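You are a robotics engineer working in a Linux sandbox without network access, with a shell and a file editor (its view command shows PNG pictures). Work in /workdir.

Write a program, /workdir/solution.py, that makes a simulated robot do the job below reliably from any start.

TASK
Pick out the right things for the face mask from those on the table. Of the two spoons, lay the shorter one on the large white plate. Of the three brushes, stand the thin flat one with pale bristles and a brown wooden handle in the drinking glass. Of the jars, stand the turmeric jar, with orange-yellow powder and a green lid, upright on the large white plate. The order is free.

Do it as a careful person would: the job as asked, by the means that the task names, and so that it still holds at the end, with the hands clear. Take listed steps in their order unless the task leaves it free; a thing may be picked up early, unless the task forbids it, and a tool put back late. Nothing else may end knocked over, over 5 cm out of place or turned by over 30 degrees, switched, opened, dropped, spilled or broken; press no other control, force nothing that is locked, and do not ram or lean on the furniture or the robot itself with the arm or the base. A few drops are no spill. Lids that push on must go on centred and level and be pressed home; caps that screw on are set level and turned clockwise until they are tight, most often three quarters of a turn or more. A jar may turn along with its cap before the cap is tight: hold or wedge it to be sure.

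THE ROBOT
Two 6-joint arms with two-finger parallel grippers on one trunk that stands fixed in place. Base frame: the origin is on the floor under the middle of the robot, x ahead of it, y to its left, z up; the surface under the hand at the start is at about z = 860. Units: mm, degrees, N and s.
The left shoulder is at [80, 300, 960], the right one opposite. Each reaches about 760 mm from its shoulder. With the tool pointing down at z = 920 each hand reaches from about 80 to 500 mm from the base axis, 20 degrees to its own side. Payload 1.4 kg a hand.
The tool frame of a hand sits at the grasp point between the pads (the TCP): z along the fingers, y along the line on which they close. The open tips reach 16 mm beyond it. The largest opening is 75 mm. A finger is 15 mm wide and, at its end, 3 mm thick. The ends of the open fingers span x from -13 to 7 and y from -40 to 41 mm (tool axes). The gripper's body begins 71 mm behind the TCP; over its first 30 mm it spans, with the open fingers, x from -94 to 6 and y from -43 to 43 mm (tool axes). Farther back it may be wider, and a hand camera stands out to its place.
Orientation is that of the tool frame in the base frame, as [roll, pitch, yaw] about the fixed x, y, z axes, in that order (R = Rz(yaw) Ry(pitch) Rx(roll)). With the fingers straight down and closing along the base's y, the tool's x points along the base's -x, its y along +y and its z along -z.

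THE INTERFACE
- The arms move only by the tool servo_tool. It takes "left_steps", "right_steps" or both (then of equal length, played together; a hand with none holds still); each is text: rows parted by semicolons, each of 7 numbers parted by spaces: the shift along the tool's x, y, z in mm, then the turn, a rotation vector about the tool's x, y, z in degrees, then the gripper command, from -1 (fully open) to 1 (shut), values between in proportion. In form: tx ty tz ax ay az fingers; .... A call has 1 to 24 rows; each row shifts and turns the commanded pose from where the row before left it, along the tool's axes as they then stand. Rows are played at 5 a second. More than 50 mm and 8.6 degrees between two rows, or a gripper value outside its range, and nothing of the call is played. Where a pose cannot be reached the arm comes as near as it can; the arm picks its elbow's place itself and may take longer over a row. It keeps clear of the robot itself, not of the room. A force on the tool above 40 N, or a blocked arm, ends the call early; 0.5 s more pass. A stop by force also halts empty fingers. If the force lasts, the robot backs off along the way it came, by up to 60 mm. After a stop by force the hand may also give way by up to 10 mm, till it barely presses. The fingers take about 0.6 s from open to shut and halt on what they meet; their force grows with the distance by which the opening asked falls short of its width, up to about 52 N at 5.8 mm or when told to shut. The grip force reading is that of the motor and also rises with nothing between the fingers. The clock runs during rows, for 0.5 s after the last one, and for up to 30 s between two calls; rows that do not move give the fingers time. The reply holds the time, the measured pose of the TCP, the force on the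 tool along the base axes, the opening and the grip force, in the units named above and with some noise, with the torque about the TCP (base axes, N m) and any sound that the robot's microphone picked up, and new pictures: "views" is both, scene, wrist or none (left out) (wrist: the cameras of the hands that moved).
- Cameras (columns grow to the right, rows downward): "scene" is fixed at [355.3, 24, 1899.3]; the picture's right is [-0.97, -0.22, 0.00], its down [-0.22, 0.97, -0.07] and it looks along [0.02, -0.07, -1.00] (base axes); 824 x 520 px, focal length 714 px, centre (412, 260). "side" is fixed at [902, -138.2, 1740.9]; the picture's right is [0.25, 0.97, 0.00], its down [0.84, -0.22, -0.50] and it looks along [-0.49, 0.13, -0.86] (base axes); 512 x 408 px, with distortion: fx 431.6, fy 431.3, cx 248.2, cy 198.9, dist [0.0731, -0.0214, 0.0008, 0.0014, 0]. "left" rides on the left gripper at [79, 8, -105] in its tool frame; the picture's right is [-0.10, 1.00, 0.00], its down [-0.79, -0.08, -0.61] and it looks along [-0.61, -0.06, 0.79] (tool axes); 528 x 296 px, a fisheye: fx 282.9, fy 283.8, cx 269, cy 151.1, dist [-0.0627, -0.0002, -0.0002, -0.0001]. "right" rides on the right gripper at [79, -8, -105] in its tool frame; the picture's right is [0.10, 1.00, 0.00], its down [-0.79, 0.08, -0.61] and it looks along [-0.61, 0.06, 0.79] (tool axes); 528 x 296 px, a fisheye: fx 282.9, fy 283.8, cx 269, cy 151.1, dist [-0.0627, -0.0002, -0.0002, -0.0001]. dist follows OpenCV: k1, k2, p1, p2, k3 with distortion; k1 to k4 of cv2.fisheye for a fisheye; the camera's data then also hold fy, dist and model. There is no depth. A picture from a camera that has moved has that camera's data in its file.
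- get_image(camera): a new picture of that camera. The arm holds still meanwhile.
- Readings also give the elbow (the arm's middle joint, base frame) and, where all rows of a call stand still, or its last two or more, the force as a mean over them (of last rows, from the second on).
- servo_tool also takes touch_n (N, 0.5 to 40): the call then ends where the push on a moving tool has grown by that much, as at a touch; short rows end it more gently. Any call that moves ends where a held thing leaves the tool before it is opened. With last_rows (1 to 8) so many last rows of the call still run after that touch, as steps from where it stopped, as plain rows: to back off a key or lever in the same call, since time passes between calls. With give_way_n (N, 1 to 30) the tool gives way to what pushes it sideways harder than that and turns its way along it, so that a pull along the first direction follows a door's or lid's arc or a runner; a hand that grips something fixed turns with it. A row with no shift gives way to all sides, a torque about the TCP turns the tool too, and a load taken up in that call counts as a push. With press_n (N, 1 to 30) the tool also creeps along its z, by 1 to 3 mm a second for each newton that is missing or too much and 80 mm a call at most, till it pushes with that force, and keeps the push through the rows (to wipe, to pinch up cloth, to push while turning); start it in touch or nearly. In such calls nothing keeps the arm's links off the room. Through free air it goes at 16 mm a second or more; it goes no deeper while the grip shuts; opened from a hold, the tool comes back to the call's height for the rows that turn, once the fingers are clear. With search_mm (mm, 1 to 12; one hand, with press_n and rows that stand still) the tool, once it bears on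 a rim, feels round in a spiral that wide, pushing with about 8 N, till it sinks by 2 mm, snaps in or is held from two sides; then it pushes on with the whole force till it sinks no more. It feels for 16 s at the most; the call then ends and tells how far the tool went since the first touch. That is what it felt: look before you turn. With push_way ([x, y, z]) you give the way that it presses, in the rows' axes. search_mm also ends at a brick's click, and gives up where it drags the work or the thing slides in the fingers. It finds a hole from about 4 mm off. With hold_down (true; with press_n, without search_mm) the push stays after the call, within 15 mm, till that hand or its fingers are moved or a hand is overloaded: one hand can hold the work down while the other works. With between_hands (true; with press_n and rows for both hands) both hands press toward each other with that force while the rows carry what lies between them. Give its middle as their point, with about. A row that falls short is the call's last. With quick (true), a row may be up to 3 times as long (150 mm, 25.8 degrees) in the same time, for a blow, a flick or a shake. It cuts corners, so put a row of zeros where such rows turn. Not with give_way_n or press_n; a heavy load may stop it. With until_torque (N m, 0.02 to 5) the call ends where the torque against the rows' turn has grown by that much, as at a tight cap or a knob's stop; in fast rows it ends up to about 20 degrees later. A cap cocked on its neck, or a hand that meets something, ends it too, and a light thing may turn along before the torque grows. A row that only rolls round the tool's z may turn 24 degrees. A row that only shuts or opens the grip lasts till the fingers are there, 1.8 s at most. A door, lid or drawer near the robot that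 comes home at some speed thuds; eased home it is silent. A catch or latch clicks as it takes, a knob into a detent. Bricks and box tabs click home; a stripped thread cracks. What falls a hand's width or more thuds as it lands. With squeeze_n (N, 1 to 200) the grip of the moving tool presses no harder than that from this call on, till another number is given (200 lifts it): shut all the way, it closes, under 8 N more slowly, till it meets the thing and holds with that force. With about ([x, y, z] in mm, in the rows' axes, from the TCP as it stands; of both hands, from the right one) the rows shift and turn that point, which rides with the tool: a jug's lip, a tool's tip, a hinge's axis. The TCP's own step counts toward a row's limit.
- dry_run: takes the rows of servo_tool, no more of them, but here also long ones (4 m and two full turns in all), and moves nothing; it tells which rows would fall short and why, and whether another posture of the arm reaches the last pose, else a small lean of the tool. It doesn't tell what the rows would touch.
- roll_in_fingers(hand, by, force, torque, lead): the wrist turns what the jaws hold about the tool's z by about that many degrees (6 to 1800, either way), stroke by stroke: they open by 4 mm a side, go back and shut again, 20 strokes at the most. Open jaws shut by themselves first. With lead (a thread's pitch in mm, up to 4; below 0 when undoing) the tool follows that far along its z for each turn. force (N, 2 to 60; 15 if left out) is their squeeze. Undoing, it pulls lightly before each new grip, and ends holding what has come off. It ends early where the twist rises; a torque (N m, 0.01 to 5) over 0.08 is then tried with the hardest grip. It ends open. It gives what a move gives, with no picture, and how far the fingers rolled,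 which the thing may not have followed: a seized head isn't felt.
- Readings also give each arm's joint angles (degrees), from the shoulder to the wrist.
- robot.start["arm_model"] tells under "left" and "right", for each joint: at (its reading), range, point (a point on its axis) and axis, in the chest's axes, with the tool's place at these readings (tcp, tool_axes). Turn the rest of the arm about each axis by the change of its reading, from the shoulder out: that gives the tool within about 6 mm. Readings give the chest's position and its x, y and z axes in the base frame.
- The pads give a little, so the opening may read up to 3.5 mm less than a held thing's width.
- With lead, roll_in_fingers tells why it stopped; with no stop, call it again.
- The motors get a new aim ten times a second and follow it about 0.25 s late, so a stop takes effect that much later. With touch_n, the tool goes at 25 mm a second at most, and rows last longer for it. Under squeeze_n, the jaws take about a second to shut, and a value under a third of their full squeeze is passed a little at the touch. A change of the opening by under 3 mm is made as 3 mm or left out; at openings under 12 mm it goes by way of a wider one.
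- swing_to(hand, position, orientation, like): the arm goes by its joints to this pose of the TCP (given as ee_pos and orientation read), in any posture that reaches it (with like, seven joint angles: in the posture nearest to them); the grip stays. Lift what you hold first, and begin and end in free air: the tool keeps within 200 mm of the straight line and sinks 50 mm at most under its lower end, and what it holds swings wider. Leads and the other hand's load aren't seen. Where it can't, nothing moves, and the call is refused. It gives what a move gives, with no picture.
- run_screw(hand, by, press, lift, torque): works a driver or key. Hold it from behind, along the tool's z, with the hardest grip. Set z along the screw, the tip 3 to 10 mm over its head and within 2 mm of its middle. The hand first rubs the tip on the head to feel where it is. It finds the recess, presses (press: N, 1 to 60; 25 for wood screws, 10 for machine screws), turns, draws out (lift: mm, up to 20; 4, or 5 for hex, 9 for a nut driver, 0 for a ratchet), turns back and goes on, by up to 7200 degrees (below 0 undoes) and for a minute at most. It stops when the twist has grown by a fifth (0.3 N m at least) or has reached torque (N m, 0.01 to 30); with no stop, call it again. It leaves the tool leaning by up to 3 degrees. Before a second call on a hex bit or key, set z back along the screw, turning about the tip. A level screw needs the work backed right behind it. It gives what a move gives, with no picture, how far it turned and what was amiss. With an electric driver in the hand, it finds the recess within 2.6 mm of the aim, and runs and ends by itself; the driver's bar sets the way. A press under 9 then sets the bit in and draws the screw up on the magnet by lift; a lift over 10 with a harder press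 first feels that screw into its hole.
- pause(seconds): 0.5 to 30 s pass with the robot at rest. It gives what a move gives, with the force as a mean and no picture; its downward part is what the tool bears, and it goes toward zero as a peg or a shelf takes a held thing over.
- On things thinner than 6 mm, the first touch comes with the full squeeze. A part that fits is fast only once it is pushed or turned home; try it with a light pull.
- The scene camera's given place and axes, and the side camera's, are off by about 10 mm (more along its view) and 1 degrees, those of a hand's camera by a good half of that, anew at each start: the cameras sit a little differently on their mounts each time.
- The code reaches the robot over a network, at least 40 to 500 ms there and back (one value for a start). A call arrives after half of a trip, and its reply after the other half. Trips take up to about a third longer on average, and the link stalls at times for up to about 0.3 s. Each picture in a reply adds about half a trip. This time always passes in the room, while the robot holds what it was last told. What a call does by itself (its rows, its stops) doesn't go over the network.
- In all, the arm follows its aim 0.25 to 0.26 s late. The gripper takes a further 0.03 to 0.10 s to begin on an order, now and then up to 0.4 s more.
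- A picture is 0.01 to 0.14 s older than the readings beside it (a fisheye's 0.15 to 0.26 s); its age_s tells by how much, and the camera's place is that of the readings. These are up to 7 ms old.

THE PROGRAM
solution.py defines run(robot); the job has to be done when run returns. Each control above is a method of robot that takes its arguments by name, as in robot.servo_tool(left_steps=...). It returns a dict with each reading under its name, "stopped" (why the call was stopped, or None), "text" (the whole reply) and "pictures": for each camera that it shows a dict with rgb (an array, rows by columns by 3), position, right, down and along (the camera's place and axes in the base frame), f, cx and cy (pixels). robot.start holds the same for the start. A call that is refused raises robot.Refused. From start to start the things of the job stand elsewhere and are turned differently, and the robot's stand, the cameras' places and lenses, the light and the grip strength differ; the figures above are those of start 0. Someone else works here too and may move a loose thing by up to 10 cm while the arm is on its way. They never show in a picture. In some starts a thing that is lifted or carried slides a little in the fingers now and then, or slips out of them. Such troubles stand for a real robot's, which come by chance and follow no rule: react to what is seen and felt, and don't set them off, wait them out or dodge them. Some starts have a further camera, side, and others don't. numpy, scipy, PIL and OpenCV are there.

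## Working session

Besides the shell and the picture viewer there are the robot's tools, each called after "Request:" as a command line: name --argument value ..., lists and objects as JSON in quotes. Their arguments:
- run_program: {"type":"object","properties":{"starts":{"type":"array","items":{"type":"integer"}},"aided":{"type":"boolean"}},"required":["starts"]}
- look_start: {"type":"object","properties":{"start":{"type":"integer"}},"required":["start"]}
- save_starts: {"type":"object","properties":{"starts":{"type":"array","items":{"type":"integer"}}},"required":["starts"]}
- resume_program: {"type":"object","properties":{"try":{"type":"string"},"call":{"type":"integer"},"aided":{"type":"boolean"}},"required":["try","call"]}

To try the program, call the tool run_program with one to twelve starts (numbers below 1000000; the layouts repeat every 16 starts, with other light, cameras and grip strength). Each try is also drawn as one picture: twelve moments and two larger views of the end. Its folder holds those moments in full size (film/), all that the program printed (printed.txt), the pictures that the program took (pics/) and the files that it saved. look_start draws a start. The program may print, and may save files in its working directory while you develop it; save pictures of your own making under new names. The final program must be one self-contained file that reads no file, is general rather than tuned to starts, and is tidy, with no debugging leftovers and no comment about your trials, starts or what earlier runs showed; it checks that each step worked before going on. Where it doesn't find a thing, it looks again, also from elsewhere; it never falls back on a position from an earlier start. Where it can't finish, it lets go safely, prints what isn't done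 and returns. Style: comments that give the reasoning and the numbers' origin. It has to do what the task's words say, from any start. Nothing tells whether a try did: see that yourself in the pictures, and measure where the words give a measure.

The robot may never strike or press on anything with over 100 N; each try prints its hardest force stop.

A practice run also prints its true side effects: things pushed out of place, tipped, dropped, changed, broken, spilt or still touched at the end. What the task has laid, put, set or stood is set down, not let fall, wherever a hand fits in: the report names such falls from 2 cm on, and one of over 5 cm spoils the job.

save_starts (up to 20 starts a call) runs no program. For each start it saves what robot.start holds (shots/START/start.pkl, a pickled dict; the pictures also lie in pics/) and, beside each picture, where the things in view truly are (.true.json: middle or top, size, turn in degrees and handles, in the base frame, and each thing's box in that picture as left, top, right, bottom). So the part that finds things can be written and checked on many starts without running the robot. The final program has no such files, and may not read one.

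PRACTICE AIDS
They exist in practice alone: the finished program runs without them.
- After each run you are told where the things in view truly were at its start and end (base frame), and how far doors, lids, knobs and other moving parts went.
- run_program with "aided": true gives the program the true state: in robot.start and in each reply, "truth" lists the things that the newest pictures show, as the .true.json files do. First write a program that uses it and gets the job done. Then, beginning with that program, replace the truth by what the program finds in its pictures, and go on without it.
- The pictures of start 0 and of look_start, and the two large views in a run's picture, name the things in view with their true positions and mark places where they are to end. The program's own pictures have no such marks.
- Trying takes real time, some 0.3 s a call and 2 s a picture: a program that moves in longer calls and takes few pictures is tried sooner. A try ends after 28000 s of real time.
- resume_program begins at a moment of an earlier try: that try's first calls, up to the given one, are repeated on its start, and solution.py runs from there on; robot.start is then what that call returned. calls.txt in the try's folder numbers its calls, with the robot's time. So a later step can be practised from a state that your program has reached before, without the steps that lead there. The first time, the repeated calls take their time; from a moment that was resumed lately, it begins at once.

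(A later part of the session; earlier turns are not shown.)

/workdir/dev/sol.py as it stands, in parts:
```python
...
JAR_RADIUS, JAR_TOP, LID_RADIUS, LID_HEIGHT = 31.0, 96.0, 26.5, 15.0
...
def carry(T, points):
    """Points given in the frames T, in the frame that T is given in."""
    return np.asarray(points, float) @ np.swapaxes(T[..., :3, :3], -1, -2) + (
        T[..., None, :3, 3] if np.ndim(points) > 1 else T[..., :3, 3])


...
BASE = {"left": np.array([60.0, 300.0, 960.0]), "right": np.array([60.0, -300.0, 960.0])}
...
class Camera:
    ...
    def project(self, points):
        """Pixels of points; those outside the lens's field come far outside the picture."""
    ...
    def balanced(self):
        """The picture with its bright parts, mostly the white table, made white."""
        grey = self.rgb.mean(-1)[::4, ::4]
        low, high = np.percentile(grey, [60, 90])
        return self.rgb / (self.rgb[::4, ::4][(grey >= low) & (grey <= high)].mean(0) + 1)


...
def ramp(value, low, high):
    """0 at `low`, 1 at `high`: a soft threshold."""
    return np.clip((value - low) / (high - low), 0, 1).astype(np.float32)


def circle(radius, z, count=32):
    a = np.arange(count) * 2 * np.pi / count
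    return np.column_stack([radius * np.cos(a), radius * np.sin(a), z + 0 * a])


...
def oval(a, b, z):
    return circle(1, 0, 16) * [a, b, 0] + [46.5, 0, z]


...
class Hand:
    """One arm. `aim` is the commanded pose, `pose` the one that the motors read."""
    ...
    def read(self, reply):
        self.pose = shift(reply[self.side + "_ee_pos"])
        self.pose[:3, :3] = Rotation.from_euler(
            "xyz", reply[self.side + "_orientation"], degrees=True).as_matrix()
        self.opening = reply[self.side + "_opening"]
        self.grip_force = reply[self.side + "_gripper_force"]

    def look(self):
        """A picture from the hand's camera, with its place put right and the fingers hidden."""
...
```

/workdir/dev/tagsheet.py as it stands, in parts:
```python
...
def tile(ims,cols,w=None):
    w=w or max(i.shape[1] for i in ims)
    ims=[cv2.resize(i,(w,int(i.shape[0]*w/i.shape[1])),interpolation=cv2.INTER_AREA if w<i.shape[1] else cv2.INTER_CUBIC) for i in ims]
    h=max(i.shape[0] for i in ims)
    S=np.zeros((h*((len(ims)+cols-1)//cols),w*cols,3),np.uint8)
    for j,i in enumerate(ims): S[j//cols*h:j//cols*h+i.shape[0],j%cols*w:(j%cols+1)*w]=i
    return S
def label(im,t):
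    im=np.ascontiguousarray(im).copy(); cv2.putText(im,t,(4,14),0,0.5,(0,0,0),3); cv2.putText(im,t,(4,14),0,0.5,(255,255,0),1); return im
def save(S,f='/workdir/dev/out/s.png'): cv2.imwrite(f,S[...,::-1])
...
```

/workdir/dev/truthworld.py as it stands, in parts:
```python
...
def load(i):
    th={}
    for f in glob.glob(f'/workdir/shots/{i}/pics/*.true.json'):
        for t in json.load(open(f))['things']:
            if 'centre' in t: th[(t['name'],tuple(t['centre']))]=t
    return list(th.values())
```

```bash
cd /workdir/dev/src; cat 40_hand.py; cat ../hook_log.py ../hook_dev.py ../build.py
```

```text
# ------------------------------------------------------------------------------- the hands
class Dropped(Setback):
    """What the hand held has left the fingers."""


class Slid(Setback):
    """The jar has slid down in the fingers, which now hold it by the lid."""


class Hand:
    """One arm. `aim` is the commanded pose, `pose` the one that the motors read."""

    def __init__(self, robot, side):
        self.robot, self.side = robot, side
        self.read(robot.start)
        self.aim = self.pose.copy()
        self.asked = self.opening
        self.squeeze = 200.0
        self.load = None        # (name, grasp) of what it holds
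        self.gripped_at = 0.0   # the opening when it took hold
        camera = Camera(robot.start["pictures"][side])
        self.camera_to_tool = inv(camera.pose) @ self.pose
        self.looks = [(camera, self.pose, self.opening)]

    def read(self, reply):
        self.pose = shift(reply[self.side + "_ee_pos"])
        self.pose[:3, :3] = Rotation.from_euler(
            "xyz", reply[self.side + "_orientation"], degrees=True).as_matrix()
        self.opening = reply[self.side + "_opening"]
        self.grip_force = reply[self.side + "_gripper_force"]

    def look(self):
        """A picture from the hand's camera, with its place put right and the fingers hidden."""
        picture = self.robot.get_image(camera=self.side)["pictures"][self.side]
        camera = Camera(picture)
        tool = camera.pose @ self.camera_to_tool
        self.looks = self.looks[-4:] + [(Camera(picture), tool, self.opening)]
        camera.pose = shift(tool[:3, :3] @ fit_mount(self.looks)) @ camera.pose
        fingers = camera.silhouette([carry(tool, body) for body in finger_bodies(self.opening)])
        camera.shown *= 1 - cv2.dilate(fingers, disc(4))
        return camera

    def play(self, poses):
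        """Command the poses one after the other, a row each."""
        poses = list(poses)
        while poses:
            rows, before, lead = [], self.aim, (self.aim - self.pose)[:3, 3]
            grip = np.clip(1 - 2 * self.asked / FULL_OPENING, -1, 1)
            while poses and len(rows) < 24:
                step = inv(self.aim) @ poses[0]
                move, rotation = step[:3, 3], rotation_of(step)
                parts = max(1.0, norm(move) / 45, norm(rotation) / 8)   # a row's limits
                if parts == 1:
                    poses.pop(0)
                row = np.round([*move / parts, *rotation / parts, grip], 3)
                rows.append(" ".join(f"{v:.3f}" for v in row))
                self.aim = self.aim @ shift(row[:3]) @ twist(row[3:6])
            try:
                reply = self.robot.servo_tool(**{self.side + "_steps": "; ".join(rows)},
                                              squeeze_n=self.squeeze)
            except self.robot.Refused as refusal:
                self.aim = before
                raise Setback(f"a move was refused: {refusal}")
            self.read(reply)
            # A stop puts the command on the reading, and a row that falls short moves it too.
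            if reply["stopped"]:
                self.aim = self.pose.copy()
                raise (Dropped if "left the tool" in reply["stopped"] else Setback)(reply["stopped"])
            if any("out of reach" in key for key in reply):
                self.aim = shift(lead) @ self.pose
        if self.load:
            self.check_load()

    def check_load(self):
        name, grasp = self.load
        if self.grip_force < 3:         # the grip has gone slack: keep still till it is back
            self.read(self.robot.pause(seconds=1.5))
        if not self.holds(name):
            raise Dropped(f"the {name} has slipped out")
        # The lid is 9 mm narrower than the jar.
        if name == "jar" and self.opening < min(self.gripped_at - 4, 2 * LID_RADIUS + 3):
            self.gripped_at = self.opening
            self.load = (name, shift(0, 0, LID_MIDDLE[2] + 2 - grasp[2, 3]) @ grasp)
            raise Slid("the jar has slid down in the fingers")

    def holds(self, name):
        """Anything from the thing's thinnest part, less the pads' give, to its widest."""
        low, high = {"spoon": (0.7, 33.0), "brush": (1.5, 24.0), "jar": (42.0, 67.0)}[name]
        return low < self.opening < high

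    def within_reach(self, T):
        for _ in range(20):
            if slack_of(self.side, T) > -3:
                break
            T = shift(2 * unit((BASE[self.side] - T[:3, 3]) * [1, 1, 0])) @ T
        return T

    def along(self, poses, step):
        """Play a finely divided way at up to `step` mm and 7 degrees a row, easing in and out
        so that the soft joints do not swing."""
        moves = inv(poses[:-1]) @ poses[1:]
        length = np.concatenate([[0], np.cumsum(np.maximum(
            norm(moves[:, :3, 3]) / step, norm(rotation_of(moves)) / 7))])
        speed = np.arange(1, 4 + int(length[-1]))
        speed = np.minimum(np.minimum(speed, speed[::-1]), 2.5)
        chosen = np.searchsorted(length, np.cumsum(speed) / speed.sum() * length[-1] - 1e-6)
        self.play(poses[chosen])

    def line(self, T, step=20.0):
        """Command a straight move."""
        T, share = self.within_reach(T), np.linspace(0, 1, 200)[:, None]
        poses = shift(self.aim[:3, 3] + share * (T - self.aim)[:3, 3])
        poses[:, :3, :3] = self.aim[:3, :3] @ Rotation.from_rotvec(
            share * rotation_of(inv(self.aim) @ T), degrees=True).as_matrix()
        self.along(poses, step)

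    def move(self, T, tolerance=2.5, step=20.0):
        """Bring the reading to T, through free air. The soft joints come to rest some mm off
        their aim, so the aim is led by what is still missing: upward, where a load pulls it
        down, by more than in other directions, where a lag may mean a touch."""
        T = self.within_reach(T)
        for attempt in range(4):
            missing = (T - self.pose)[:3, 3]
            if norm(missing) < tolerance and (attempt or norm(rotation_of(inv(T) @ self.pose)) < 3):
                break
            # After a long move friction lags the other way, so the old lead counts by half.
            lead = (self.aim - self.pose)[:3, 3] * (0.5 if norm(missing) > 15 else 1)
            self.line(shift(np.clip(lead, [-15, -15, -10], [15, 15, 28])) @ T, step)

    def route(self, T, world, wanted=35.0):
        """Aims along a way to T that is clear of the things on the table."""
        posts = world.posts(but=self.load[0] if self.load else None)
        lead = shift(0, 0, np.clip((self.aim - self.pose)[2, 3], 0, 12))
        knots = find_route(self.side, self.within_reach(self.pose), self.within_reach(T),
                           max(self.opening, self.asked), world, posts, self.load, wanted)
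        share = np.linspace(0, 1, 200)[:, None]
        poses = lead @ forward(self.side, np.concatenate(
            [a + share * (b - a) for a, b in zip(knots, knots[1:])]))
        # The way starts at the reading: fade the aim's lead over into it.
        fade = np.clip(1 - np.arange(len(poses)) / 100, 0, 1)[:, None]
        poses[:, :3, 3] += fade * (self.aim - poses[0])[:3, 3]
        poses[:, :3, :3] = poses[:, :3, :3] @ Rotation.from_rotvec(
            fade * rotation_of(inv(poses[0]) @ self.aim), degrees=True).as_matrix()
        return poses

    def travel(self, T, world, wanted=35.0):
        """The jar goes in short stages, so that a slip is noticed before it is dragged over."""
        poses = self.route(T, world, wanted)
        if self.load and self.load[0] == "jar":
            stage = np.cumsum(norm(np.diff(poses[:, :3, 3], axis=0))) // 45
            cuts = [0, *np.flatnonzero(np.diff(stage)) + 1, len(poses) - 1]
            for first, last in zip(cuts, cuts[1:]):
                self.along(poses[first:last + 1], 20.0)
        else:
            self.along(poses, 24.0 if self.load else 36.0)

    def grip(self, opening, rows=4):
        self.asked = opening
        self.play([self.aim] * rows)

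    def touch_down(self, T, early, late):
        """Go down toward T until the reading stalls, which is looked for from `early` mm above
        T to `late` mm below it. The force reading is mostly friction, but the arm yields about
        2 mm a newton, so a stall of 7 mm is both plain to see and gentle. Tells whether it
        met something."""
        if self.pose[2, 3] > T[2, 3] + early + 4:
            lead = np.clip((self.aim - self.pose)[:3, 3], [-6, -6, 0], [6, 6, 20]) / 2
            self.line(shift(lead + early * UP) @ T, step=10)
        heights = [self.pose[2, 3]]
        while heights[-1] > T[2, 3] - late and len(heights) < (early + late) / 3.5 + 9:
            drift = np.clip((T - self.pose)[:3, 3] * [0.6, 0.6, 0], -2.5, 2.5)
            step = shift(self.aim[:3, 3] + drift - 3.5 * UP - T[:3, 3]) @ T
            self.play([self.within_reach(step)] * 2)
            heights.append(self.pose[2, 3])
            # While the aim is not yet well below the reading, it only takes up friction.
            if (len(heights) > 3 and heights[-3] - heights[-1] < 1.8
                    and self.aim[2, 3] < heights[-1] - 9):
                return True
        return False

    def ease(self, height=0.0):
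        """Take the push off what the tool touches, so that the soft joints don't spring."""
        self.line(shift(0, 0, height) @ self.pose)
# ---- development hook: log every call
import pickle as _pickle, traceback as _tb
class _Rec:
    def __init__(s,robot): s._r=robot; s.start=robot.start; s.Refused=robot.Refused; s.log=[]; s.truth={}; s._t(robot.start)
    def _t(s,r):
        for t in r.get('truth',[]):
            if 'centre' in t: s.truth[t['name'] if t['name'] not in('lid','makeup brush') else (t['name'],t['centre'][0]>680)]=t
    def __getattr__(s,n):
        def f(**k):
            r=getattr(s._r,n)(**k); s._t(r); s.log.append((n,k,{a:b for a,b in r.items() if a!='text' or r['stopped']}))
            if 'heard' in r['text'] or 'sound' in r['text']: print('   [call',len(s.log),[l for l in r['text'].split('\n') if 'heard' in l or 'sound' in l],']')
            return r
        return f
_run0=run
def run(robot):
    rec=_Rec(robot); global REC; REC=rec; np.set_printoptions(suppress=True,precision=1)
    try: _run0(rec)
    finally: _pickle.dump((robot.start,rec.log),open('log.pkl','wb'))
_dbg=open('dbg.txt','w')
import builtins as _b
def print(*a,**k): _b.print(*a,**k,file=_dbg,flush=True)
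# ---- development hook: trace
_NM={'brush':'mask brush','spoon':'teaspoon','jar':'turmeric jar','glass':'tumbler','plate':'plate'}
import time as _time
def dev(job,tag,hand,name,T,x):
    n=len(REC.log); t=REC.truth.get(_NM.get(name)); calls=sum(e[0]!='tag' for e in REC.log)
    now=next((e[2]['t'] for e in REC.log[::-1] if e[0]!='tag' and 't' in e[2]),0)
    REC.log.append(('tag',{'tag':tag,'name':name,'side':hand and hand.side,'pose':hand and hand.pose.copy(),'opening':hand and hand.opening,'T':T,'x':x if tag not in('plan','setback','trouble') else str(x),'world':_copy.deepcopy(vars(job.world)),'offset':job.offset.copy(),'load':hand and hand.load,'call':calls},{}))
    s=f'{calls:3d} t{now:.0f} {tag} {name or ""}'
    tr=f" TRUE {np.array(t['centre'])} y{t['yaw']:.0f} t{t['tilt']}" if t else ''
    if tag in('locate','goal'): s+=f' q{x:.2f} '+('None' if T is None else f'{T[:3,3]} y{yaw_of(T):.0f} d{(T-job.world.things[name])[:3,3]}')+tr
    elif tag=='off': s+=f' {x}'
    elif tag=='grip': s+=f' {x} F{hand.grip_force} offset {job.offset[:2]}'
    elif tag=='tip': s+=f' q{x:.2f} {T}'+tr
    elif tag=='down': s+=f' {x} rest {T[:3,3]} y{yaw_of(T):.0f} miss {(hand.pose-T@hand.load[1])[:3,3]} op {hand.opening}'+tr
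    elif tag=='survey': s+=' '.join(k[0]+('D' if k in GOAL and job.world.done(k) else '')+str(v[:2,3].round()) for k,v in job.world.things.items())
    elif tag=='plan': s+=' NONE' if x is None else f' {x.side} cost {x.cost:.2f} lean {np.degrees(np.arcsin(-x.grasp[2,0])):.0f} '+('direct' if x.places_of is GOAL_PLACES[name] else 'STAGED')
    else: s+=f' {str(x)[:110]}'+(f' at {hand.pose[:3,3]} op {hand.opening}' if hand else '')
    print(s)
import copy as _copy
"""build.py -> clean final; build.py lib -> only dev/sol.py; build.py log [hooks] -> dev build"""
import sys,glob,os
d=os.path.dirname(os.path.abspath(__file__))
s='\n\n'.join(open(f).read().rstrip()+'\n' for f in sorted(glob.glob(d+'/src/*.py')))
open(d+'/sol.py','w').write(s+'\ndef dev(*a): pass\n')
if 'lib' not in sys.argv:
    if len(sys.argv)==1: s=''.join(l for l in s.splitlines(True) if '# DEV' not in l)
    for h in sys.argv[1:]: s+='\n\n'+open(f'{d}/hook_{h}.py').read()
    open(d+'/../solution.py','w').write(s)
```

```bash
cd /workdir/dev/src; cat 50_job.py
```

```text
# ---------------------------------------------------------------------------------- the job
WORDS = {"spoon": "lay the shorter spoon on the plate",
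         "jar": "stand the turmeric jar on the plate",
         "brush": "stand the flat brush in the glass"}
# The spoon's handle is a thin strip held by its edges, which a hard grip flips over.
SQUEEZE = {"spoon": 12.0, "jar": 200.0, "brush": 200.0}
# Where to look for what the fixed camera doesn't show: all of the table that is in reach.
LOOK_OUTS = [(440, -300), (440, -80), (440, 80), (440, 300), (660, -200), (660, 200)]
ATTEMPTS = 8


def parking_pose(side):
    """Up and out to its own side, where the arm hides nothing of the table's middle."""
    return forward(side, np.array([48.0 * np.sign(BASE[side][1]), -8, 100, 62, 0, 0]))


def view_pose(side, point, distances, headings, posts, steep=True):
    """A pose, clear of everything, in which the point shows just above the fingertips in the
    hand's camera. Of what lies flat a steep view tells the most, as far as the reach allows."""
    sight = np.array([-0.48, 0.0, 0.88])        # 9 degrees above the camera's axis
    distance, heading, lean, outward = grid(distances, headings, np.arange(-20, 46, 12.0),
                                            np.arange(0, 49, 12.0))
    swing = np.degrees(np.arctan2(*(point - BASE[side])[1::-1]))
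    poses = (shift(point) @ turn(2, swing) @ turn(1, -outward) @ turn(2, heading - swing)
             @ turn(1, -lean) @ DOWN @ shift([-79, 0, 105] - distance[:, None] * sight))
    slant = np.degrees(np.arccos(-poses[:, 2, :3] @ sight))
    cost = (risk(slack_of(side, poses) - 5, hand_gap(poses, FULL_OPENING, posts) - 30)
            + ((slant - (25 if steep else 58)) / 70) ** 2 + (outward / 120) ** 2 + distance / 800)
    return poses[cost.argmin()]


class Job:
    def __init__(self, robot):
        self.robot = robot
        self.hands = {side: Hand(robot, side) for side in BASE}
        self.world = World(np.array(robot.start["pictures"]["scene"]["position"], float))
        # The fixed camera is off by up to 35 mm at the table. Each thing that a hand comes to
        # tells by how much: `as_seen` has its place by that camera alone.
        self.offset, self.offsets, self.as_seen = np.zeros(3), [], {}
        self.attempts = dict.fromkeys(GOAL, 0)

    # ------------------------------------------------------------------------------ looking
    def scene_map(self):
        camera = Camera(self.robot.get_image(camera="scene")["pictures"]["scene"])
        camera.pose = shift(self.offset) @ camera.pose
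        for hand in self.hands.values():
            if not (hand.load and hand.load[0] == "brush"):
                camera.hide(hand.pose, hand_balls(hand.opening) + [0, 0, 0, 18])
        return Map(camera, (200, -620), (900, 620), 1.5)

    def survey(self):
        """Map the table anew, with the hands parked. What the fixed camera doesn't show in two
        pictures is looked for with the hands' cameras."""
        world, last = self.world, self.world.things
        for _ in range(2):
            view, world.things = self.scene_map(), {}
            missing = [name for name in world.SURE if not world.note(view, name, last.get(name))]
            if not missing:
                break
        self.as_seen = {name: T[:3, 3] - self.offset for name, T in world.things.items()}
        world.note_the_rest(view)
        missing = [name for name in missing if self.attempts.get(name, 0) < ATTEMPTS]
        if missing:
            self.look_around(missing, last)
            world.note_the_rest(view)

    def look_around(self, missing, last):
        world = self.world
        for x, y in [last[name][:2, 3] for name in missing if name in last] + LOOK_OUTS:
            hand = self.hands["left" if y > 0 else "right"]
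            hand.asked = FULL_OPENING
            try:
                # What is missing may be as high as a jar, and anywhere.
                hand.travel(view_pose(hand.side, np.array([x, y, TABLE]), [300.0, 350.0, 400.0],
                                      np.arange(-120, 121, 30.0), np.array([[x, y, 0, 400, 960.0]])),
                            world, wanted=80)
                view = Map(hand.look(), (max(x - 220, 240), y - 220), (x + 220, y + 220), 1.5)
                missing = [name for name in missing if not world.note(view, name, last.get(name))]
            except Setback:
                pass
            self.park(hand)
            if not missing:
                break

    def locate(self, hand, name, within, level=None):
        """Put a thing's place right by the hand's camera, given that it is `within` so many mm
        of where it is thought to be. `level` is the table's height by the readings, if known."""
        camera, expected = hand.look(), self.world.things[name]
        if name == "jar":
            T, quality = find_jar(camera, expected, within)
        else:
            T, quality = find_flat(Map(camera, expected[:2, 3] - 200, expected[:2, 3] + 200, 1.0,
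                                       level or expected[2, 3], close=within < 50), name, expected, within)
        dev(self, "locate", hand, name, T, quality)  # DEV
        if quality < 0.28:
            raise Setback(f"the {name} is not where it was")
        if name != "jar" and (name == "spoon" or level is None):
            # In a slanting view, an error in the hand's height looks like one of distance. So
            # along the line of sight, the fit counts by the square of the view's steepness.
            ray = unit(T[:3, 3] - camera.pose[:3, 3]) * [1, 1, 0]
            T = shift(-ray * (ray @ (T - expected)[:3, 3]) * (0.4 if within > 50 else 1)) @ T
        self.world.things[name] = T
        if name != "jar" and T[:3, 0] @ expected[:3, 0] < 0.85:
            raise Setback(f"the {name} points another way than it seemed")
        return T

    def calibrate(self, name, final):
        """Take the fixed camera's error from a thing whose place a hand has just put right."""
        if name in self.as_seen and (final or not self.offsets):
            T = self.world.things[name]
            new = (T[:3, 3] - self.as_seen[name]) * [1, 1, 0]
            offsets = self.offsets + [new]
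            if self.offsets and norm(new - self.offset) > 35:
                # One of the two comes from a thing that was moved meanwhile: the larger.
                offsets = [new] if norm(new) < norm(self.offset) else self.offsets
            self.world.slide(np.mean(offsets[-4:], 0) - self.offset)
            self.offset, self.world.things[name] = np.mean(offsets[-4:], 0), T
            if final:
                self.offsets = offsets

    def goal_has_moved(self, view, name):
        """Whether the plate or the glass, partly behind the hand, now shows somewhere else."""
        goal = GOAL[name]
        T, quality = (find_plate if goal == "plate" else find_glass)(view)
        away = norm((T - self.world.things[goal])[:2, 3])
        dev(self, "goal", None, goal, T, quality)  # DEV
        if quality < 0.36 or not 15 < away < 140:
            return False
        for rider in ("spoon", "jar"):
            if goal == "plate" and rider != name and self.world.on_plate(rider):
                self.world.things[rider] = T @ inv(self.world.things[goal]) @ self.world.things[rider]
        self.world.things[goal] = T
        return True

    # ------------------------------------------------------------------------------- moving
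    def rise(self, hand, height):
        """Lift the fingertips straight up; far out, the tool has to lean outward for that."""
        outward = np.cross(unit((hand.pose[:3, 3] - BASE[hand.side]) * [1, 1, 0]), UP)
        tip = carry(hand.pose, FINGERTIP)
        poses = np.array([shift(tip + height * UP) @ twist(lean * outward) @ shift(-tip) @ hand.pose
                          for lean in range(0, 31, 5)])
        hand.line(poses[np.minimum(slack_of(hand.side, poses), 8).argmax()])

    def park(self, hand):
        for _ in range(3):
            try:
                return hand.travel(parking_pose(hand.side), self.world)
            except Setback:
                try:
                    self.rise(hand, 50)
                except Setback:
                    pass

    def approach(self, hand, plan):
        """Go in by two looks, one from above everything and one from close by."""
        name, world = plan.name, self.world
        T, hand.asked = world.things[name], FULL_OPENING
        upright = name == "jar" and T[2, 2] > 0.7
        hand.travel(view_pose(hand.side, carry(T, [0, 0, 45 * (name == "jar")]), [220.0, 250.0, 290.0],
                              [yaw_of(T @ plan.grasp @ turn(2, 90)) - 90], world.posts(),
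                              steep=not upright), world)
        # The thing may be further off than usual if the fixed camera is, hence the wider search.
        T = self.locate(hand, name, 55 + 20 * min(self.attempts[name], 3))
        self.calibrate(name, final=False)
        if pick_risk(hand.side, name, (T @ plan.grasp)[None], world.posts(but=name))[0] > plan.cost + 0.6:
            raise Setback(f"the {name} has to be taken another way")
        hand.asked = OPEN_TO[name]
        hand.travel(near_pose(name, T @ plan.grasp), world, wanted=20)
        for _ in range(3):
            hand.move(near_pose(name, T @ plan.grasp), tolerance=4)
            before, T = T, self.locate(hand, name, 40)
            if norm((T - before)[:2, 3]) < 10:
                break

    def close_in(self, hand, plan, back):
        """Bring the open fingers round the thing, `back` mm toward its handle's end from the
        plan, and check that in the picture. Gives the grasp as it then is."""
        name, wanted = plan.name, shift(-back, 0, 0) @ plan.grasp
        T = self.world.things[name]
        for attempt in range(3):
            if name == "jar":
                hand.move(T @ wanted, step=10)
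                T = self.locate(hand, name, 30)
            else:
                if attempt:
                    hand.move(shift(0, 0, 14) @ hand.pose, tolerance=6)
                    hand.move(shift(0, 0, 14) @ T @ wanted, tolerance=4)
                if not hand.touch_down(T @ wanted, 20, 24):
                    raise Setback("the fingers have not met the table")
                T = self.locate(hand, name, 40, level=carry(hand.pose, FINGERTIP)[2])
            off = carry(inv(T) @ hand.pose, FINGERTIP) - carry(wanted, FINGERTIP)
            dev(self, "off", hand, name, T, off)  # DEV
            # Closing, the fingers push the thing to their middle and turn it their way. Along
            # the brush, the edge of a finger is only 4 mm from the ferrule.
            if name == "jar" and norm(off) < 7:
                return shift(off - wanted[:3, 1] * (wanted[:3, 1] @ off)) @ wanted
            if name != "jar" and abs(off[1]) < 8 and (
                    -6 < off[0] < 4 if name == "brush" else abs(off[0]) < 18):
                return shift(off[0], 0, 0) @ wanted
        raise Setback(f"the fingers do not come to the {name}")

    def pick(self, hand, plan):
        """Take the thing; gives the places that it may be taken to."""
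        name = plan.name
        self.approach(hand, plan)
        for back in (0.0, 6.0, 10.0):
            grasp = self.close_in(hand, plan, back)
            if not back:
                self.calibrate(name, final=True)
            places = plan.places_of(self.world)
            hand.squeeze = SQUEEZE[name]
            hand.grip(0, 7)
            dev(self, "grip", hand, name, None, hand.opening)  # DEV
            # On the wood the grip reads 5 to 6; with a finger on the ferrule it reads 8 to 10,
            # and the brush swings in it when it is stood up.
            if name != "brush" or places.eye is None or not 7.3 < hand.opening < 24 or back == 10:
                break
            hand.grip(OPEN_TO[name])
            hand.move(shift(0, 0, 14) @ hand.pose, tolerance=6)
        if not hand.holds(name) or (name == "jar" and hand.opening < 2 * JAR_RADIUS - 6):
            hand.grip(OPEN_TO[name])
            raise Setback(f"the fingers have missed the {name}")
        hand.load, hand.gripped_at = (name, grasp), hand.opening
        return places

    def lift(self, hand, level):
        """Raise what the hand holds to the height at which it is carried."""
        thing = hand.pose @ inv(hand.load[1])
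        rise = level + HOVER[2, 3] - TABLE - gap_to_table(thing, BALLS[hand.load[0]])
        if rise > 8:
            hand.move(shift(HOVER[0, 3], 0, rise) @ hand.pose, tolerance=6, step=12)

    def aim_tip(self, hand, view, above):
        """Bring the brush's tip over the middle of the glass, as the fixed camera sees both.
        Gives the shift that this took. If the tip doesn't show, the readings have to do."""
        total, grasp = np.zeros(3), hand.load[1]
        for _ in range(3):
            error, quality = find_held_tip(view, hand.pose @ inv(grasp))
            dev(self, "tip", hand, "brush", error, quality)  # DEV
            if quality < 0.3:
                break
            total = -error
            if norm((hand.pose - above @ grasp)[:2, 3] + error[:2]) < 10:
                break
            hand.move(shift(total) @ above @ grasp, tolerance=4)
            view = self.scene_map()
        return shift(total)

    def place(self, hand, places_of, places):
        """Carry the load to the best of the places, and set it down there by touch."""
        (name, grasp), world = hand.load, self.world
        for _ in range(3):
            i = best_place(hand.side, name, grasp, places, world.posts(but=name), limit=3.0)[1]
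            if i is None:
                raise Setback(f"no place for the {name} is in reach")
            rest, above = places.rest[i], places.above[i]
            hand.travel(above @ grasp, world)
            hand.move(above @ grasp, tolerance=6)
            view = self.scene_map()
            if not self.goal_has_moved(view, name):
                break
            places = places_of(world)
        if places.eye is not None:
            rest = self.aim_tip(hand, view, above) @ rest
        # With the tool near level, the hand is up to 20 mm lower than it reads. A brush deep in
        # the glass may slide in the fingers rather than stall them, and is let go anyway.
        touched = hand.touch_down(rest @ grasp, *((26, 14) if places.eye is not None else (16, 28)))
        dev(self, "down", hand, name, rest, touched)  # DEV
        if not touched and places.eye is None:
            raise Setback(f"the {name} has not touched down")
        self.let_go(hand)
        world.things[name] = rest

    def let_go(self, hand):
        """Open a little, and draw the fingers off, up and back."""
        name, hand.load = hand.load[0], None
        hand.ease(1.0)
        hand.grip(min(max(HELD_AT[name], hand.opening) + 22, FULL_OPENING), 5)
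        hand.line(shift(0, 0, 12) @ hand.aim, step=10)
        hand.line(shift(0, 0, 12) @ hand.aim @ shift(0, 0, -65), step=14)

    def transfer(self, plan):
        """One carry. If it can't be finished, the thing is put back where it was."""
        hand, name = self.hands[plan.side], plan.name
        places_of, places = plan.places_of, self.pick(hand, plan)
        origin = self.world.things[name]
        for attempt in range(4):
            try:
                self.lift(hand, origin[2, 3] if name != "jar" or origin[2, 2] > 0.7 else TABLE)
                return self.place(hand, places_of, places)
            except Slid:
                dev(self, "slid", hand, name, None, 0)  # DEV
            except Setback as trouble:
                if isinstance(trouble, Dropped) or not hand.load or attempt == 3:
                    raise
                dev(self, "trouble", hand, name, None, trouble)  # DEV
                if attempt:
                    places = Places(origin[None], (HOVER @ origin)[None], np.zeros(1))
                    places_of = lambda world: places
        raise Setback(f"the {name} keeps sliding")

    def recover(self, hand):
        """After a setback: set down what is still held, and get the fingers clear."""
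        try:
            if hand.load and hand.holds(hand.load[0]) and hand.grip_force > 3:
                height = gap_to_table(hand.pose @ inv(hand.load[1]), BALLS[hand.load[0]])
                hand.touch_down(shift(0, 0, -height) @ hand.pose, height, 25)
                self.let_go(hand)
            else:
                hand.load = None
                if hand.opening > 2:
                    hand.grip(min(hand.opening + 15, FULL_OPENING))
                hand.line(shift(0, 0, 30) @ hand.pose @ shift(0, 0, -45), step=14)
        except Setback:
            pass
        hand.load = None

    def do(self):
        for hand in self.hands.values():
            try:
                self.rise(hand, 120)
            except Setback:
                pass
            self.park(hand)
        # The spoon goes first, as the jar would stand in its way. Each round ends with a new
        # look at the table, which is the check of all that was done so far.
        while True:
            self.survey()
            dev(self, "survey", None, None, None, 0)  # DEV
            todo = [name for name in GOAL if not self.world.done(name) and self.attempts[name] < ATTEMPTS]
            if not todo:
                break
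            name = todo[0]
            known = all(n in self.world.things for n in (name, "plate", GOAL[name]))
            plan = choose_plan(self.world, name) if known else None
            dev(self, "plan", None, name, None, plan)  # DEV
            if plan is None:
                self.attempts[name] += ATTEMPTS // 2
                continue
            hand = self.hands[plan.side]
            try:
                self.transfer(plan)
            except Setback as trouble:
                dev(self, "setback", hand, name, None, trouble)  # DEV
                self.recover(hand)
            self.attempts[name] += 1
            self.park(hand)
        for name in GOAL:
            if not self.world.done(name):
                print("Not done:", WORDS[name])


def run(robot):
    Job(robot).do()
```

```bash
cd /workdir; grep -v '   note' runs/011_start2/dbg.txt | cut -c1-170 | grep -i jar; cat dev/tagsheet.py; ls runs
```

```text
 37 t65 plan jar left cost 0.07 lean 50 direct
 39 t71 locate jar q0.75 [418.1 -59.9 863. ] y0 d[-7.7 -9.9  3. ] TRUE [419. -41. 906.] y173 t0
 41 t74 locate jar q0.98 [417.3 -53.9 867.6] y0 d[-0.8  6.   4.6] TRUE [419. -41. 906.] y173 t0
 44 t78 locate jar q1.31 [409.8 -39.6 874.4] y0 d[-7.5 14.2  6.8] TRUE [421. -45. 906.] y165 t0
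 44 t78 off jar [  6.4 -14.2  -7. ]
 47 t83 locate jar q1.02 [422.7 -57.  865.9] y0 d[ 12.8 -17.4  -8.5] TRUE [421. -45. 906.] y165 t0
 47 t83 off jar [-11.9  16.    9.2]
 51 t88 locate jar q1.30 [404.9 -44.4 873.7] y0 d[-17.8  12.5   7.8] TRUE [421. -45. 906.] y165 t0
 51 t88 off jar [ 19.  -14.1  -7.5]
 51 t88 setback jar the fingers do not come to the jar at [423.9 -58.5 914.2] op 75.0
 55 t98 plan jar left cost 0.07 lean 50 direct
 57 t104 locate jar q0.83 [420.1 -63.9 861.7] y0 d[ -8.2 -10.1   1.7] TRUE [421. -45. 906.] y165 t0
 59 t107 locate jar q1.15 [420.1 -59.7 866.5] y0 d[-0.   4.2  4.8] TRUE [421. -45. 906.] y165 t0
 62 t112 locate jar q1.35 [409.  -46.8 873. ] y0 d[-11.2  12.9   6.5] TRUE [421. -48. 906.] y160 t0
 62 t112 off jar [ 11.9 -12.3  -6.5]
 65 t116 locate jar q1.12 [422.3 -59.8 866.6] y0 d[ 13.3 -12.9  -6.5] TRUE [421. -48. 906.] y160 t0
 65 t116 off jar [-11.9  11.8   7.5]
 68 t120 locate jar q1.36 [410.  -47.3 873. ] y0 d[-12.3  12.5   6.4] TRUE [421. -48. 906.] y160 t0
 68 t120 off jar [ 13.  -13.   -5.6]
 68 t120 setback jar the fingers do not come to the jar at [422.9 -60.3 915.4] op 75.0
 72 t130 plan jar left cost 0.07 lean 50 direct
 74 t136 locate jar q0.48 [422.6 -73.4 857.8] y0 d[ -6.3 -15.7  -2.2] TRUE [421. -48. 906.] y160 t0
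 77 t140 locate jar q1.13 [419.  -62.8 866.6] y0 d[-3.6 10.7  8.7] TRUE [421. -48. 906.] y160 t0
 80 t144 locate jar q1.21 [420.8 -61.8 867.5] y0 d[1.8 1.  1. ] TRUE [421. -48. 906.] y160 t0
 83 t148 locate jar q1.20 [416.8 -53.6 869.2] y0 d[-4.   8.2  1.7] TRUE [421. -48. 906.] y160 t0
 83 t148 off jar [ 5.  -8.8 -2.3]
 87 t154 locate jar q1.16 [410.6 -44.  874.2] y0 d[-6.2  9.6  5. ] TRUE [421. -48. 906.] y160 t0
 87 t154 off jar [ 4.9 -8.5 -5.9]
 92 t160 locate jar q1.02 [420.7 -59.9 867. ] y0 d[ 10.1 -15.9  -7.2] TRUE [421. -48. 906.] y160 t0
 92 t160 off jar [-10.8  16.2   7.8]
 92 t160 setback jar the fingers do not come to the jar at [409.9 -43.7 922.9] op 75.0
 96 t169 plan jar left cost 0.07 lean 50 direct
 98 t175 locate jar q0.50 [423.6 -75.8 856.8] y0 d[ -5.3 -18.   -3.2] TRUE [421. -48. 906.] y160 t0
101 t179 locate jar q1.15 [419.7 -63.3 866.8] y0 d[-3.9 12.4 10. ] TRUE [421. -48. 906.] y160 t0
104 t183 locate jar q1.17 [420.9 -61.7 867.4] y0 d[1.1 1.6 0.6] TRUE [421. -48. 906.] y160 t0
107 t188 locate jar q1.16 [416.8 -53.7 869. ] y0 d[-4.1  8.1  1.7] TRUE [421. -48. 906.] y160 t0
107 t188 off jar [ 4.7 -8.4 -0.2]
112 t194 locate jar q1.14 [413.  -47.2 873.1] y0 d[-3.8  6.5  4. ] TRUE [421. -48. 906.] y160 t0
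112 t194 off jar [ 1.9 -5.  -5.3]
115 t198 locate jar q1.06 [420.6 -58.4 867. ] y0 d[  7.7 -11.2  -6.1] TRUE [421. -48. 906.] y160 t0
115 t198 off jar [-8.5 12.9  5. ]
115 t198 setback jar the fingers do not come to the jar at [412.2 -45.5 920.1] op 75.0
119 t207 plan jar left cost 0.07 lean 50 direct
121 t213 locate jar q0.51 [421.6 -71.4 859.2] y0 d[ -7.3 -13.7  -0.8] TRUE [421. -48. 906.] y160 t0
124 t217 locate jar q1.18 [419.1 -62.8 866.5] y0 d[-2.6  8.6  7.3] TRUE [421. -48. 906.] y160 t0
129 t224 locate jar q1.30 [410.1 -42.8 874.8] y0 d[-8.9 20.   8.3] TRUE [422. -50. 906.] y158 t0
129 t224 off jar [  9.4 -19.3 -10.4]
132 t228 locate jar q1.10 [421.3 -59.5 867.7] y0 d[ 11.1 -16.7  -7. ] TRUE [422. -50. 906.] y158 t0
132 t228 off jar [-12.2  16.7   6.4]
135 t232 locate jar q1.23 [415.7 -54.1 869.6] y0 d[-5.6  5.4  1.8] TRUE [422. -50. 906.] y158 t0
135 t232 off jar [ 5.1 -4.7 -3.3]
135 t232 setback jar the fingers do not come to the jar at [420.7 -58.8 914.2] op 75.0
139 t243 plan jar left cost 0.07 lean 50 direct
141 t249 locate jar q0.50 [421.9 -72.2 859.2] y0 d[ -6.7 -13.4  -0.8] TRUE [422. -50. 906.] y158 t0
144 t253 locate jar q1.19 [419.8 -64.5 867. ] y0 d[-2.1  7.7  7.8] TRUE [422. -50. 906.] y158 t0
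147 t258 locate jar q1.25 [417.7 -56.3 868.7] y0 d[-2.   8.2  1.7] TRUE [422. -50. 906.] y156 t0
147 t258 off jar [ 1.8 -7.8 -1.1]
152 t264 locate jar q1.22 [411.2 -46.6 874.2] y0 d[-6.6  9.7  5.5] TRUE [422. -50. 906.] y156 t0
152 t264 off jar [ 5.9 -8.1 -6.7]
155 t268 locate jar q1.03 [422.  -60.4 866.5] y0 d[ 10.8 -13.9  -7.7] TRUE [422. -50. 906.] y156 t0
155 t268 off jar [-12.2  15.    6.1]
155 t268 setback jar the fingers do not come to the jar at [409.8 -45.5 920.8] op 75.0
159 t277 plan jar left cost 0.07 lean 50 direct
161 t283 locate jar q0.52 [422.9 -76.2 857.6] y0 d[ -6.3 -16.5  -2.4] TRUE [422. -50. 906.] y156 t0
164 t287 locate jar q1.22 [420.3 -65.7 867.3] y0 d[-2.5 10.4  9.7] TRUE [422. -50. 906.] y156 t0
166 t290 locate jar q1.21 [419.8 -63.4 866.8] y0 d[-0.5  2.4 -0.5] TRUE [422. -50. 906.] y156 t0
169 t294 locate jar q1.29 [413.2 -46.7 873.3] y0 d[-6.6 16.7  6.4] TRUE [422. -51. 906.] y155 t0
169 t294 off jar [  7.3 -17.3  -6.5]
172 t298 locate jar q1.12 [422.3 -61.7 866.8] y0 d[  9.1 -15.   -6.4] TRUE [422. -51. 906.] y155 t0
172 t298 off jar [-8.4 15.   6.2]
175 t303 locate jar q1.25 [416.8 -55.9 868.9] y0 d[-5.5  5.8  2. ] TRUE [422. -51. 906.] y155 t0
175 t303 off jar [ 5.3 -5.2 -1.3]
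175 t303 setback jar the fingers do not come to the jar at [422.2 -61.  915.6] op 75.0
179 t313 plan jar left cost 0.07 lean 50 direct
181 t318 locate jar q0.59 [423.3 -74.6 859.7] y0 d[ -5.8 -14.9  -0.3] TRUE [422. -51. 906.] y155 t0
183 t321 locate jar q1.30 [420.  -66.5 867. ] y0 d[-3.3  8.1  7.3] TRUE [422. -51. 906.] y155 t0
186 t326 locate jar q1.25 [415.9 -57.4 868.9] y0 d[-4.1  9.1  1.9] TRUE [422. -51. 906.] y155 t0
186 t326 off jar [ 3.5 -9.1 -2.4]
190 t331 locate jar q1.20 [418.9 -56.5 868.8] y0 d[ 3.   0.9 -0.2] TRUE [422. -51. 906.] y155 t0
190 t331 off jar [-4.5  0.3 -1.5]
191 t335 grip jar 61.2 F52.0 offset [-13.  -11.1]
210 t360 down jar True rest [640.7  68.7 866. ] y30 miss [ 4.8 -1.9  8.5] op 61.2 TRUE [644.  66. 913.] y-176 t2
import sys,pickle,numpy as np,cv2
def tagged(run):
    start,log=pickle.load(open(f'/workdir/runs/{run}/log.pkl','rb'))
    cur=None; out=[]
    for i,(n,k,r) in enumerate(log):
        if n=='tag': cur=k
        elif n=='get_image':
            for cam,p in r['pictures'].items(): out.append((i+1,cur,cam,p,r.get('truth')))
    return out
def tile(ims,cols,w=None):
    w=w or max(i.shape[1] for i in ims)
    ims=[cv2.resize(i,(w,int(i.shape[0]*w/i.shape[1])),interpolation=cv2.INTER_AREA if w<i.shape[1] else cv2.INTER_CUBIC) for i in ims]
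    h=max(i.shape[0] for i in ims)
    S=np.zeros((h*((len(ims)+cols-1)//cols),w*cols,3),np.uint8)
    for j,i in enumerate(ims): S[j//cols*h:j//cols*h+i.shape[0],j%cols*w:(j%cols+1)*w]=i
    return S
def label(im,t):
    im=np.ascontiguousarray(im).copy(); cv2.putText(im,t,(4,14),0,0.5,(0,0,0),3); cv2.putText(im,t,(4,14),0,0.5,(255,255,0),1); return im
def save(S,f='/workdir/dev/out/s.png'): cv2.imwrite(f,S[...,::-1])
if __name__=='__main__':
    run=sys.argv[1]; a,b=int(sys.argv[2]),int(sys.argv[3]); cams=sys.argv[4] if len(sys.argv)>4 else 'left right'
    ims=[label(p['rgb'],f"{i} {t['tag']} {t.get('name','')}") for i,t,cam,p,_ in tagged(run) if a<=i<=b and cam in cams]
    save(tile(ims,3,528))
002_start0
003_start0
003_start3
003_start9
004_start0
004_start3
004_start9
005_start0
006_start0
006_start1
007_start2
007_start3
007_start4
007_start5
007_start6
007_start7
007_start8
007_start9
008_start6
008_start8
011_start0
011_start1
011_start2
```

```bash
cd /workdir/dev; cat > looks.py <<'EOF'
"""looks.py RUN name a b : wrist looks with the fit drawn"""
import sys,pickle,numpy as np,cv2
from sol import *
from tagsheet import tile,label,save
def looks(run):
    start,log=pickle.load(open(f'/workdir/runs/{run}/log.pkl','rb'))
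    class R: pass
    R.start=start
    hands={s:Hand(R,s) for s in BASE}
    last=None; out=[]; truth={}
    for n,k,r in log:
        if n=='tag':
            if k['tag']=='locate': out.append((k,last,dict(truth)))
            continue
        for t in r.get('truth',[]): truth[t['name']]=t
        if n in('servo_tool','pause'):
            for s in BASE:
                if s+'_ee_pos' in r: hands[s].read(r)
        if n=='get_image' and k['camera'] in BASE:
            R.get_image=lambda camera,r=r: r
            last=hands[k['camera']].look()
    return out
def poly(im,cam,pts,col,closed=True,S=1):
    p=cam.project(pts); p=p[p[:,0]>-5e3]
    if len(p)>1: cv2.polylines(im,[(((p+0.5)*S-0.5)*16).astype(np.int32)],closed,col,1,cv2.LINE_AA,4)
def drawthing(im,cam,name,T,col,S=1):
    if T is None: return
    if name=='jar':
        for r,z in((LID_RADIUS,JAR_TOP),(LID_RADIUS,JAR_TOP-LID_HEIGHT),(26.7,4),(26.7,36)): poly(im,cam,carry(T,circle(r,z)),col,True,S)
    elif name=='spoon':
        poly(im,cam,carry(T,oval(23.5,14.5,7)),col,True,S); poly(im,cam,carry(T,[[-70,0,4],[23,0,9]]),col,False,S)
    else:
        poly(im,cam,carry(T,[[-80,-3,4],[27,-4,4],[50,-8,3],[80,-11,3],[80,11,3],[50,8,3],[27,4,4],[27,-4,4],[27,4,4],[-80,3,4]]),col,True,S)
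if __name__=='__main__':
    run,name,a,b=sys.argv[1],sys.argv[2],int(sys.argv[3]),int(sys.argv[4])
    ims=[]
    for k,cam,tr in looks(run):
        if k['name']==name and a<=k['call']<=b:
            im=np.ascontiguousarray(cam.rgb.astype(np.uint8))
            drawthing(im,cam,name,k['world']['things'][name],(0,0,255)); drawthing(im,cam,name,k['T'],(255,0,0))
            ims.append(label(im,f"{k['call']} q{k['x']:.2f}"))
    save(tile(ims,3,528))
EOF
python3 build.py lib; python3 looks.py 011_start2 jar 38 83
```

```text
(no output)
```

View /workdir/dev/out/s.png

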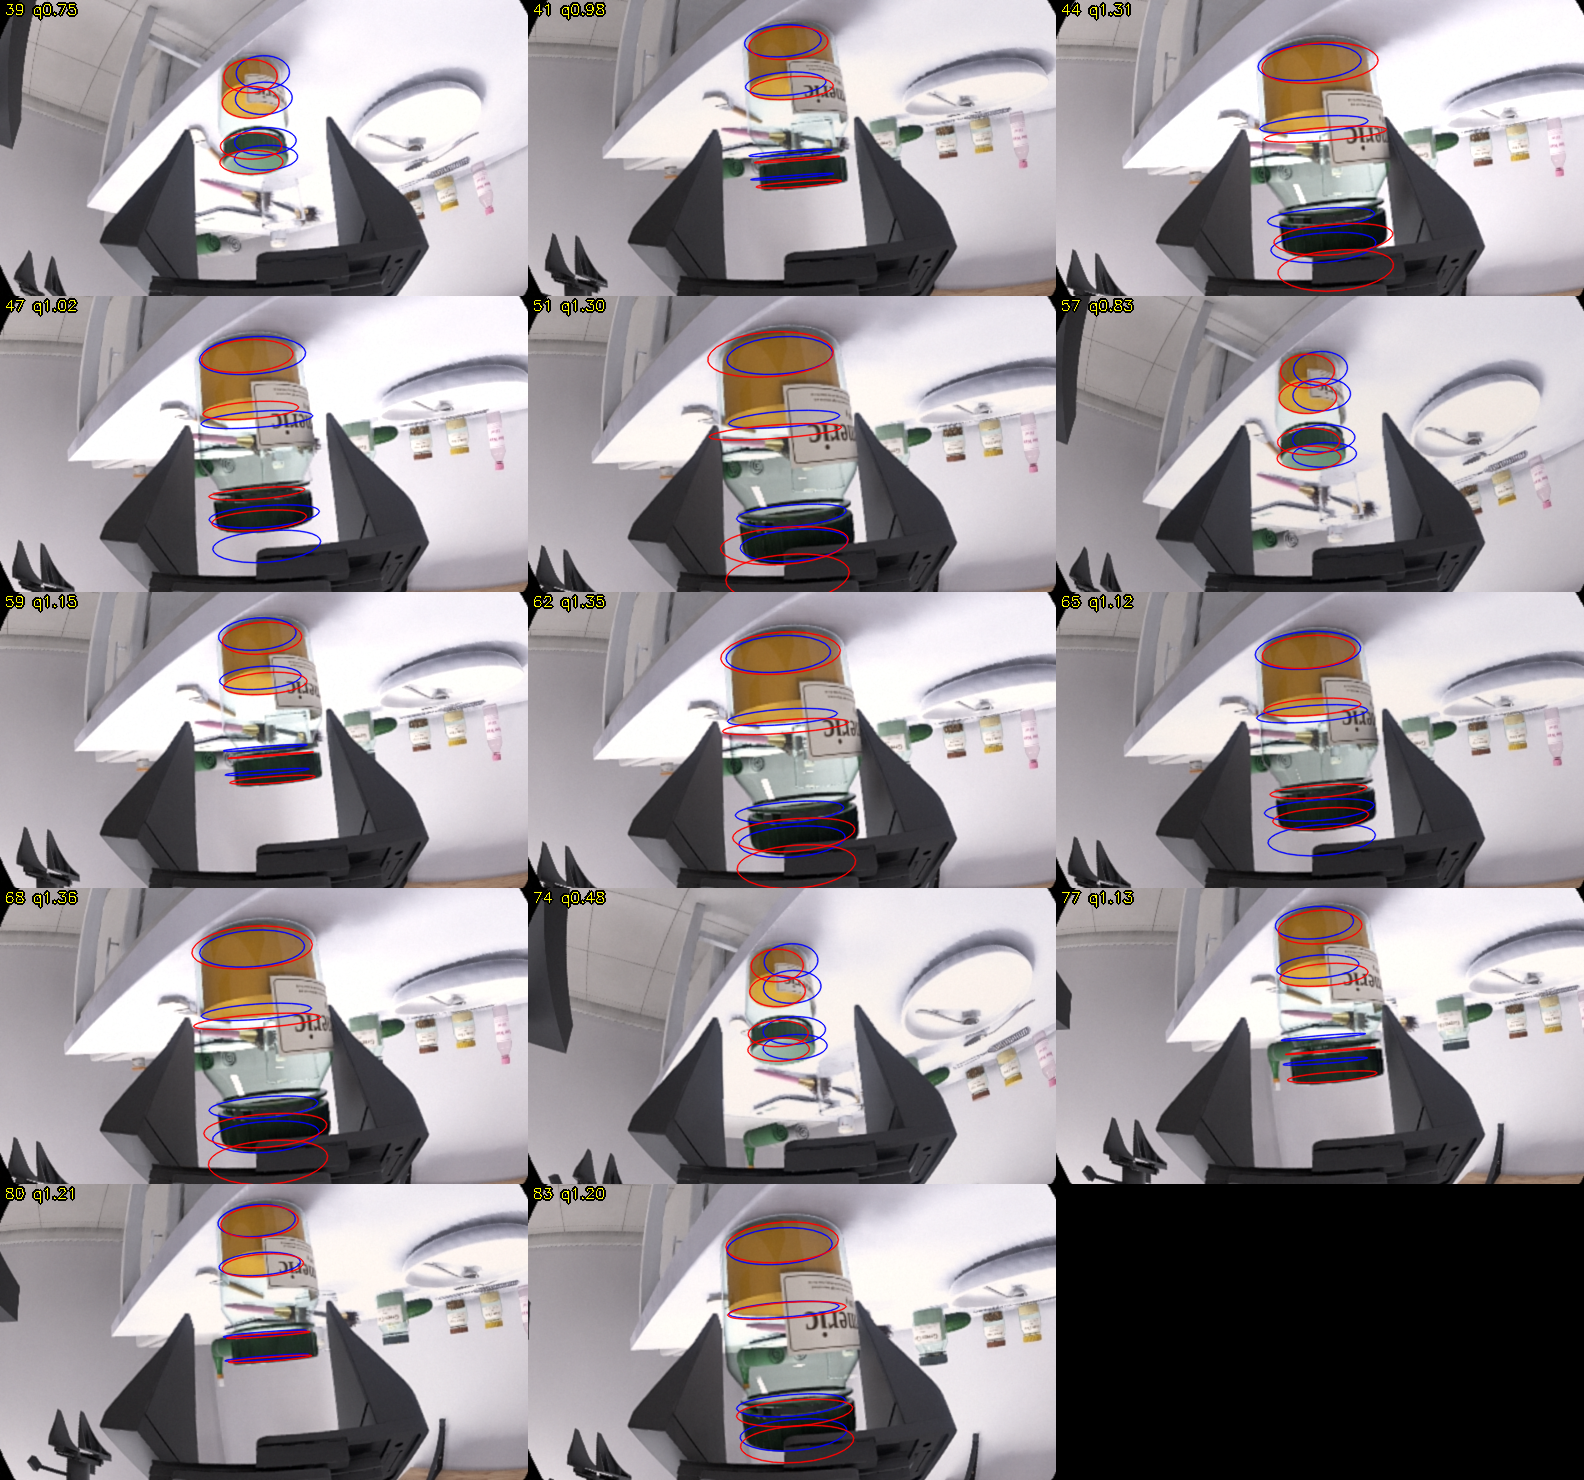

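```bash
cd /workdir/dev; cat > t1.py <<'EOF'
from looks import *
ims=[]
for run,calls in(('011_start2',(41,44,51)),('011_start0',None),('011_start1',None)):
  for k,cam,tr in looks(run):
    if k['name']=='jar' and (calls is None or k['call'] in calls):
        b=cam.balanced(); red,green,blue=np.moveaxis(b,-1,0)
        lid = ramp((green - np.maximum(red, blue)) / (green + 0.05), 0.10, 0.18) * cam.shown
        powder = (ramp((red - blue) / (red + 0.05), 0.28, 0.44) * cam.shown* ramp((green - blue) / np.maximum(red - blue, 0.01), 0.2, 0.35) * (red > green))
        dark=ramp(b.mean(-1),0.3,0.2)*cam.shown
        im=np.ascontiguousarray(cam.rgb.astype(np.uint8)); drawthing(im,cam,'jar',k['T'],(255,0,0))
        ims+=[label(im,f"{run} {k['call']}"),(np.dstack([powder,lid,dark])*200+55*cam.shown[...,None]).astype(np.uint8)]
save(tile(ims,4,440))
EOF
python3 t1.py; grep -h jar ../runs/011_start[01]/dbg.txt | grep -v note | cut -c1-150
```

```text
 42 t74 plan jar left cost 0.06 lean 46 direct
 44 t81 locate jar q1.49 [ 422.3 -177.5  859.1] y0 d[-1.3 -0.4 -0.9] TRUE [ 421. -173.  906.] y81 t0
 47 t85 locate jar q1.77 [ 420.9 -176.9  861.6] y0 d[-1.4  0.6  2.6] TRUE [ 421. -173.  906.] y81 t0
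 50 t90 locate jar q1.81 [ 418.4 -174.   864.2] y0 d[-2.4  2.9  2.6] TRUE [ 421. -173.  906.] y81 t0
 50 t90 off jar [ 2.7 -2.8 -2.4]
 51 t93 grip jar 60.1 F51.6 offset [-3.5  0.8]
 78 t134 down jar True rest [585.6 104.1 866. ] y30 miss [ 5.4 -2.   0. ] op 60.1 TRUE [590. 101. 913.] y110 t1
 40 t78 plan jar left cost 0.15 lean 54 direct
 42 t84 locate jar q0.69 [451.8  50.9 859.9] y0 d[ -2.  -14.5  -0.1] TRUE [450.  63. 906.] y-117 t0
 45 t89 locate jar q0.89 [448.8  56.7 862.9] y0 d[-3.   5.8  3. ] TRUE [450.  63. 906.] y-117 t0
 50 t97 locate jar q0.89 [446.5  63.4 865.6] y0 d[-2.3  6.7  2.7] TRUE [450.  63. 906.] y-117 t0
 50 t97 off jar [ 1.3 -6.6 -6.1]
 53 t102 locate jar q0.86 [450.   61.  862.3] y0 d[ 3.5 -2.4 -3.4] TRUE [450.  63. 906.] y-117 t0
 53 t102 off jar [-3.5  2.2  3.4]
 54 t106 grip jar 61.4 F51.2 offset [ 6.4 14.6]
 77 t142 down jar True rest [697.3 256.1 866. ] y60 miss [ 4.1 -0.4  1.9] op 61.4 TRUE [699. 253. 913.] y-58 t2
```

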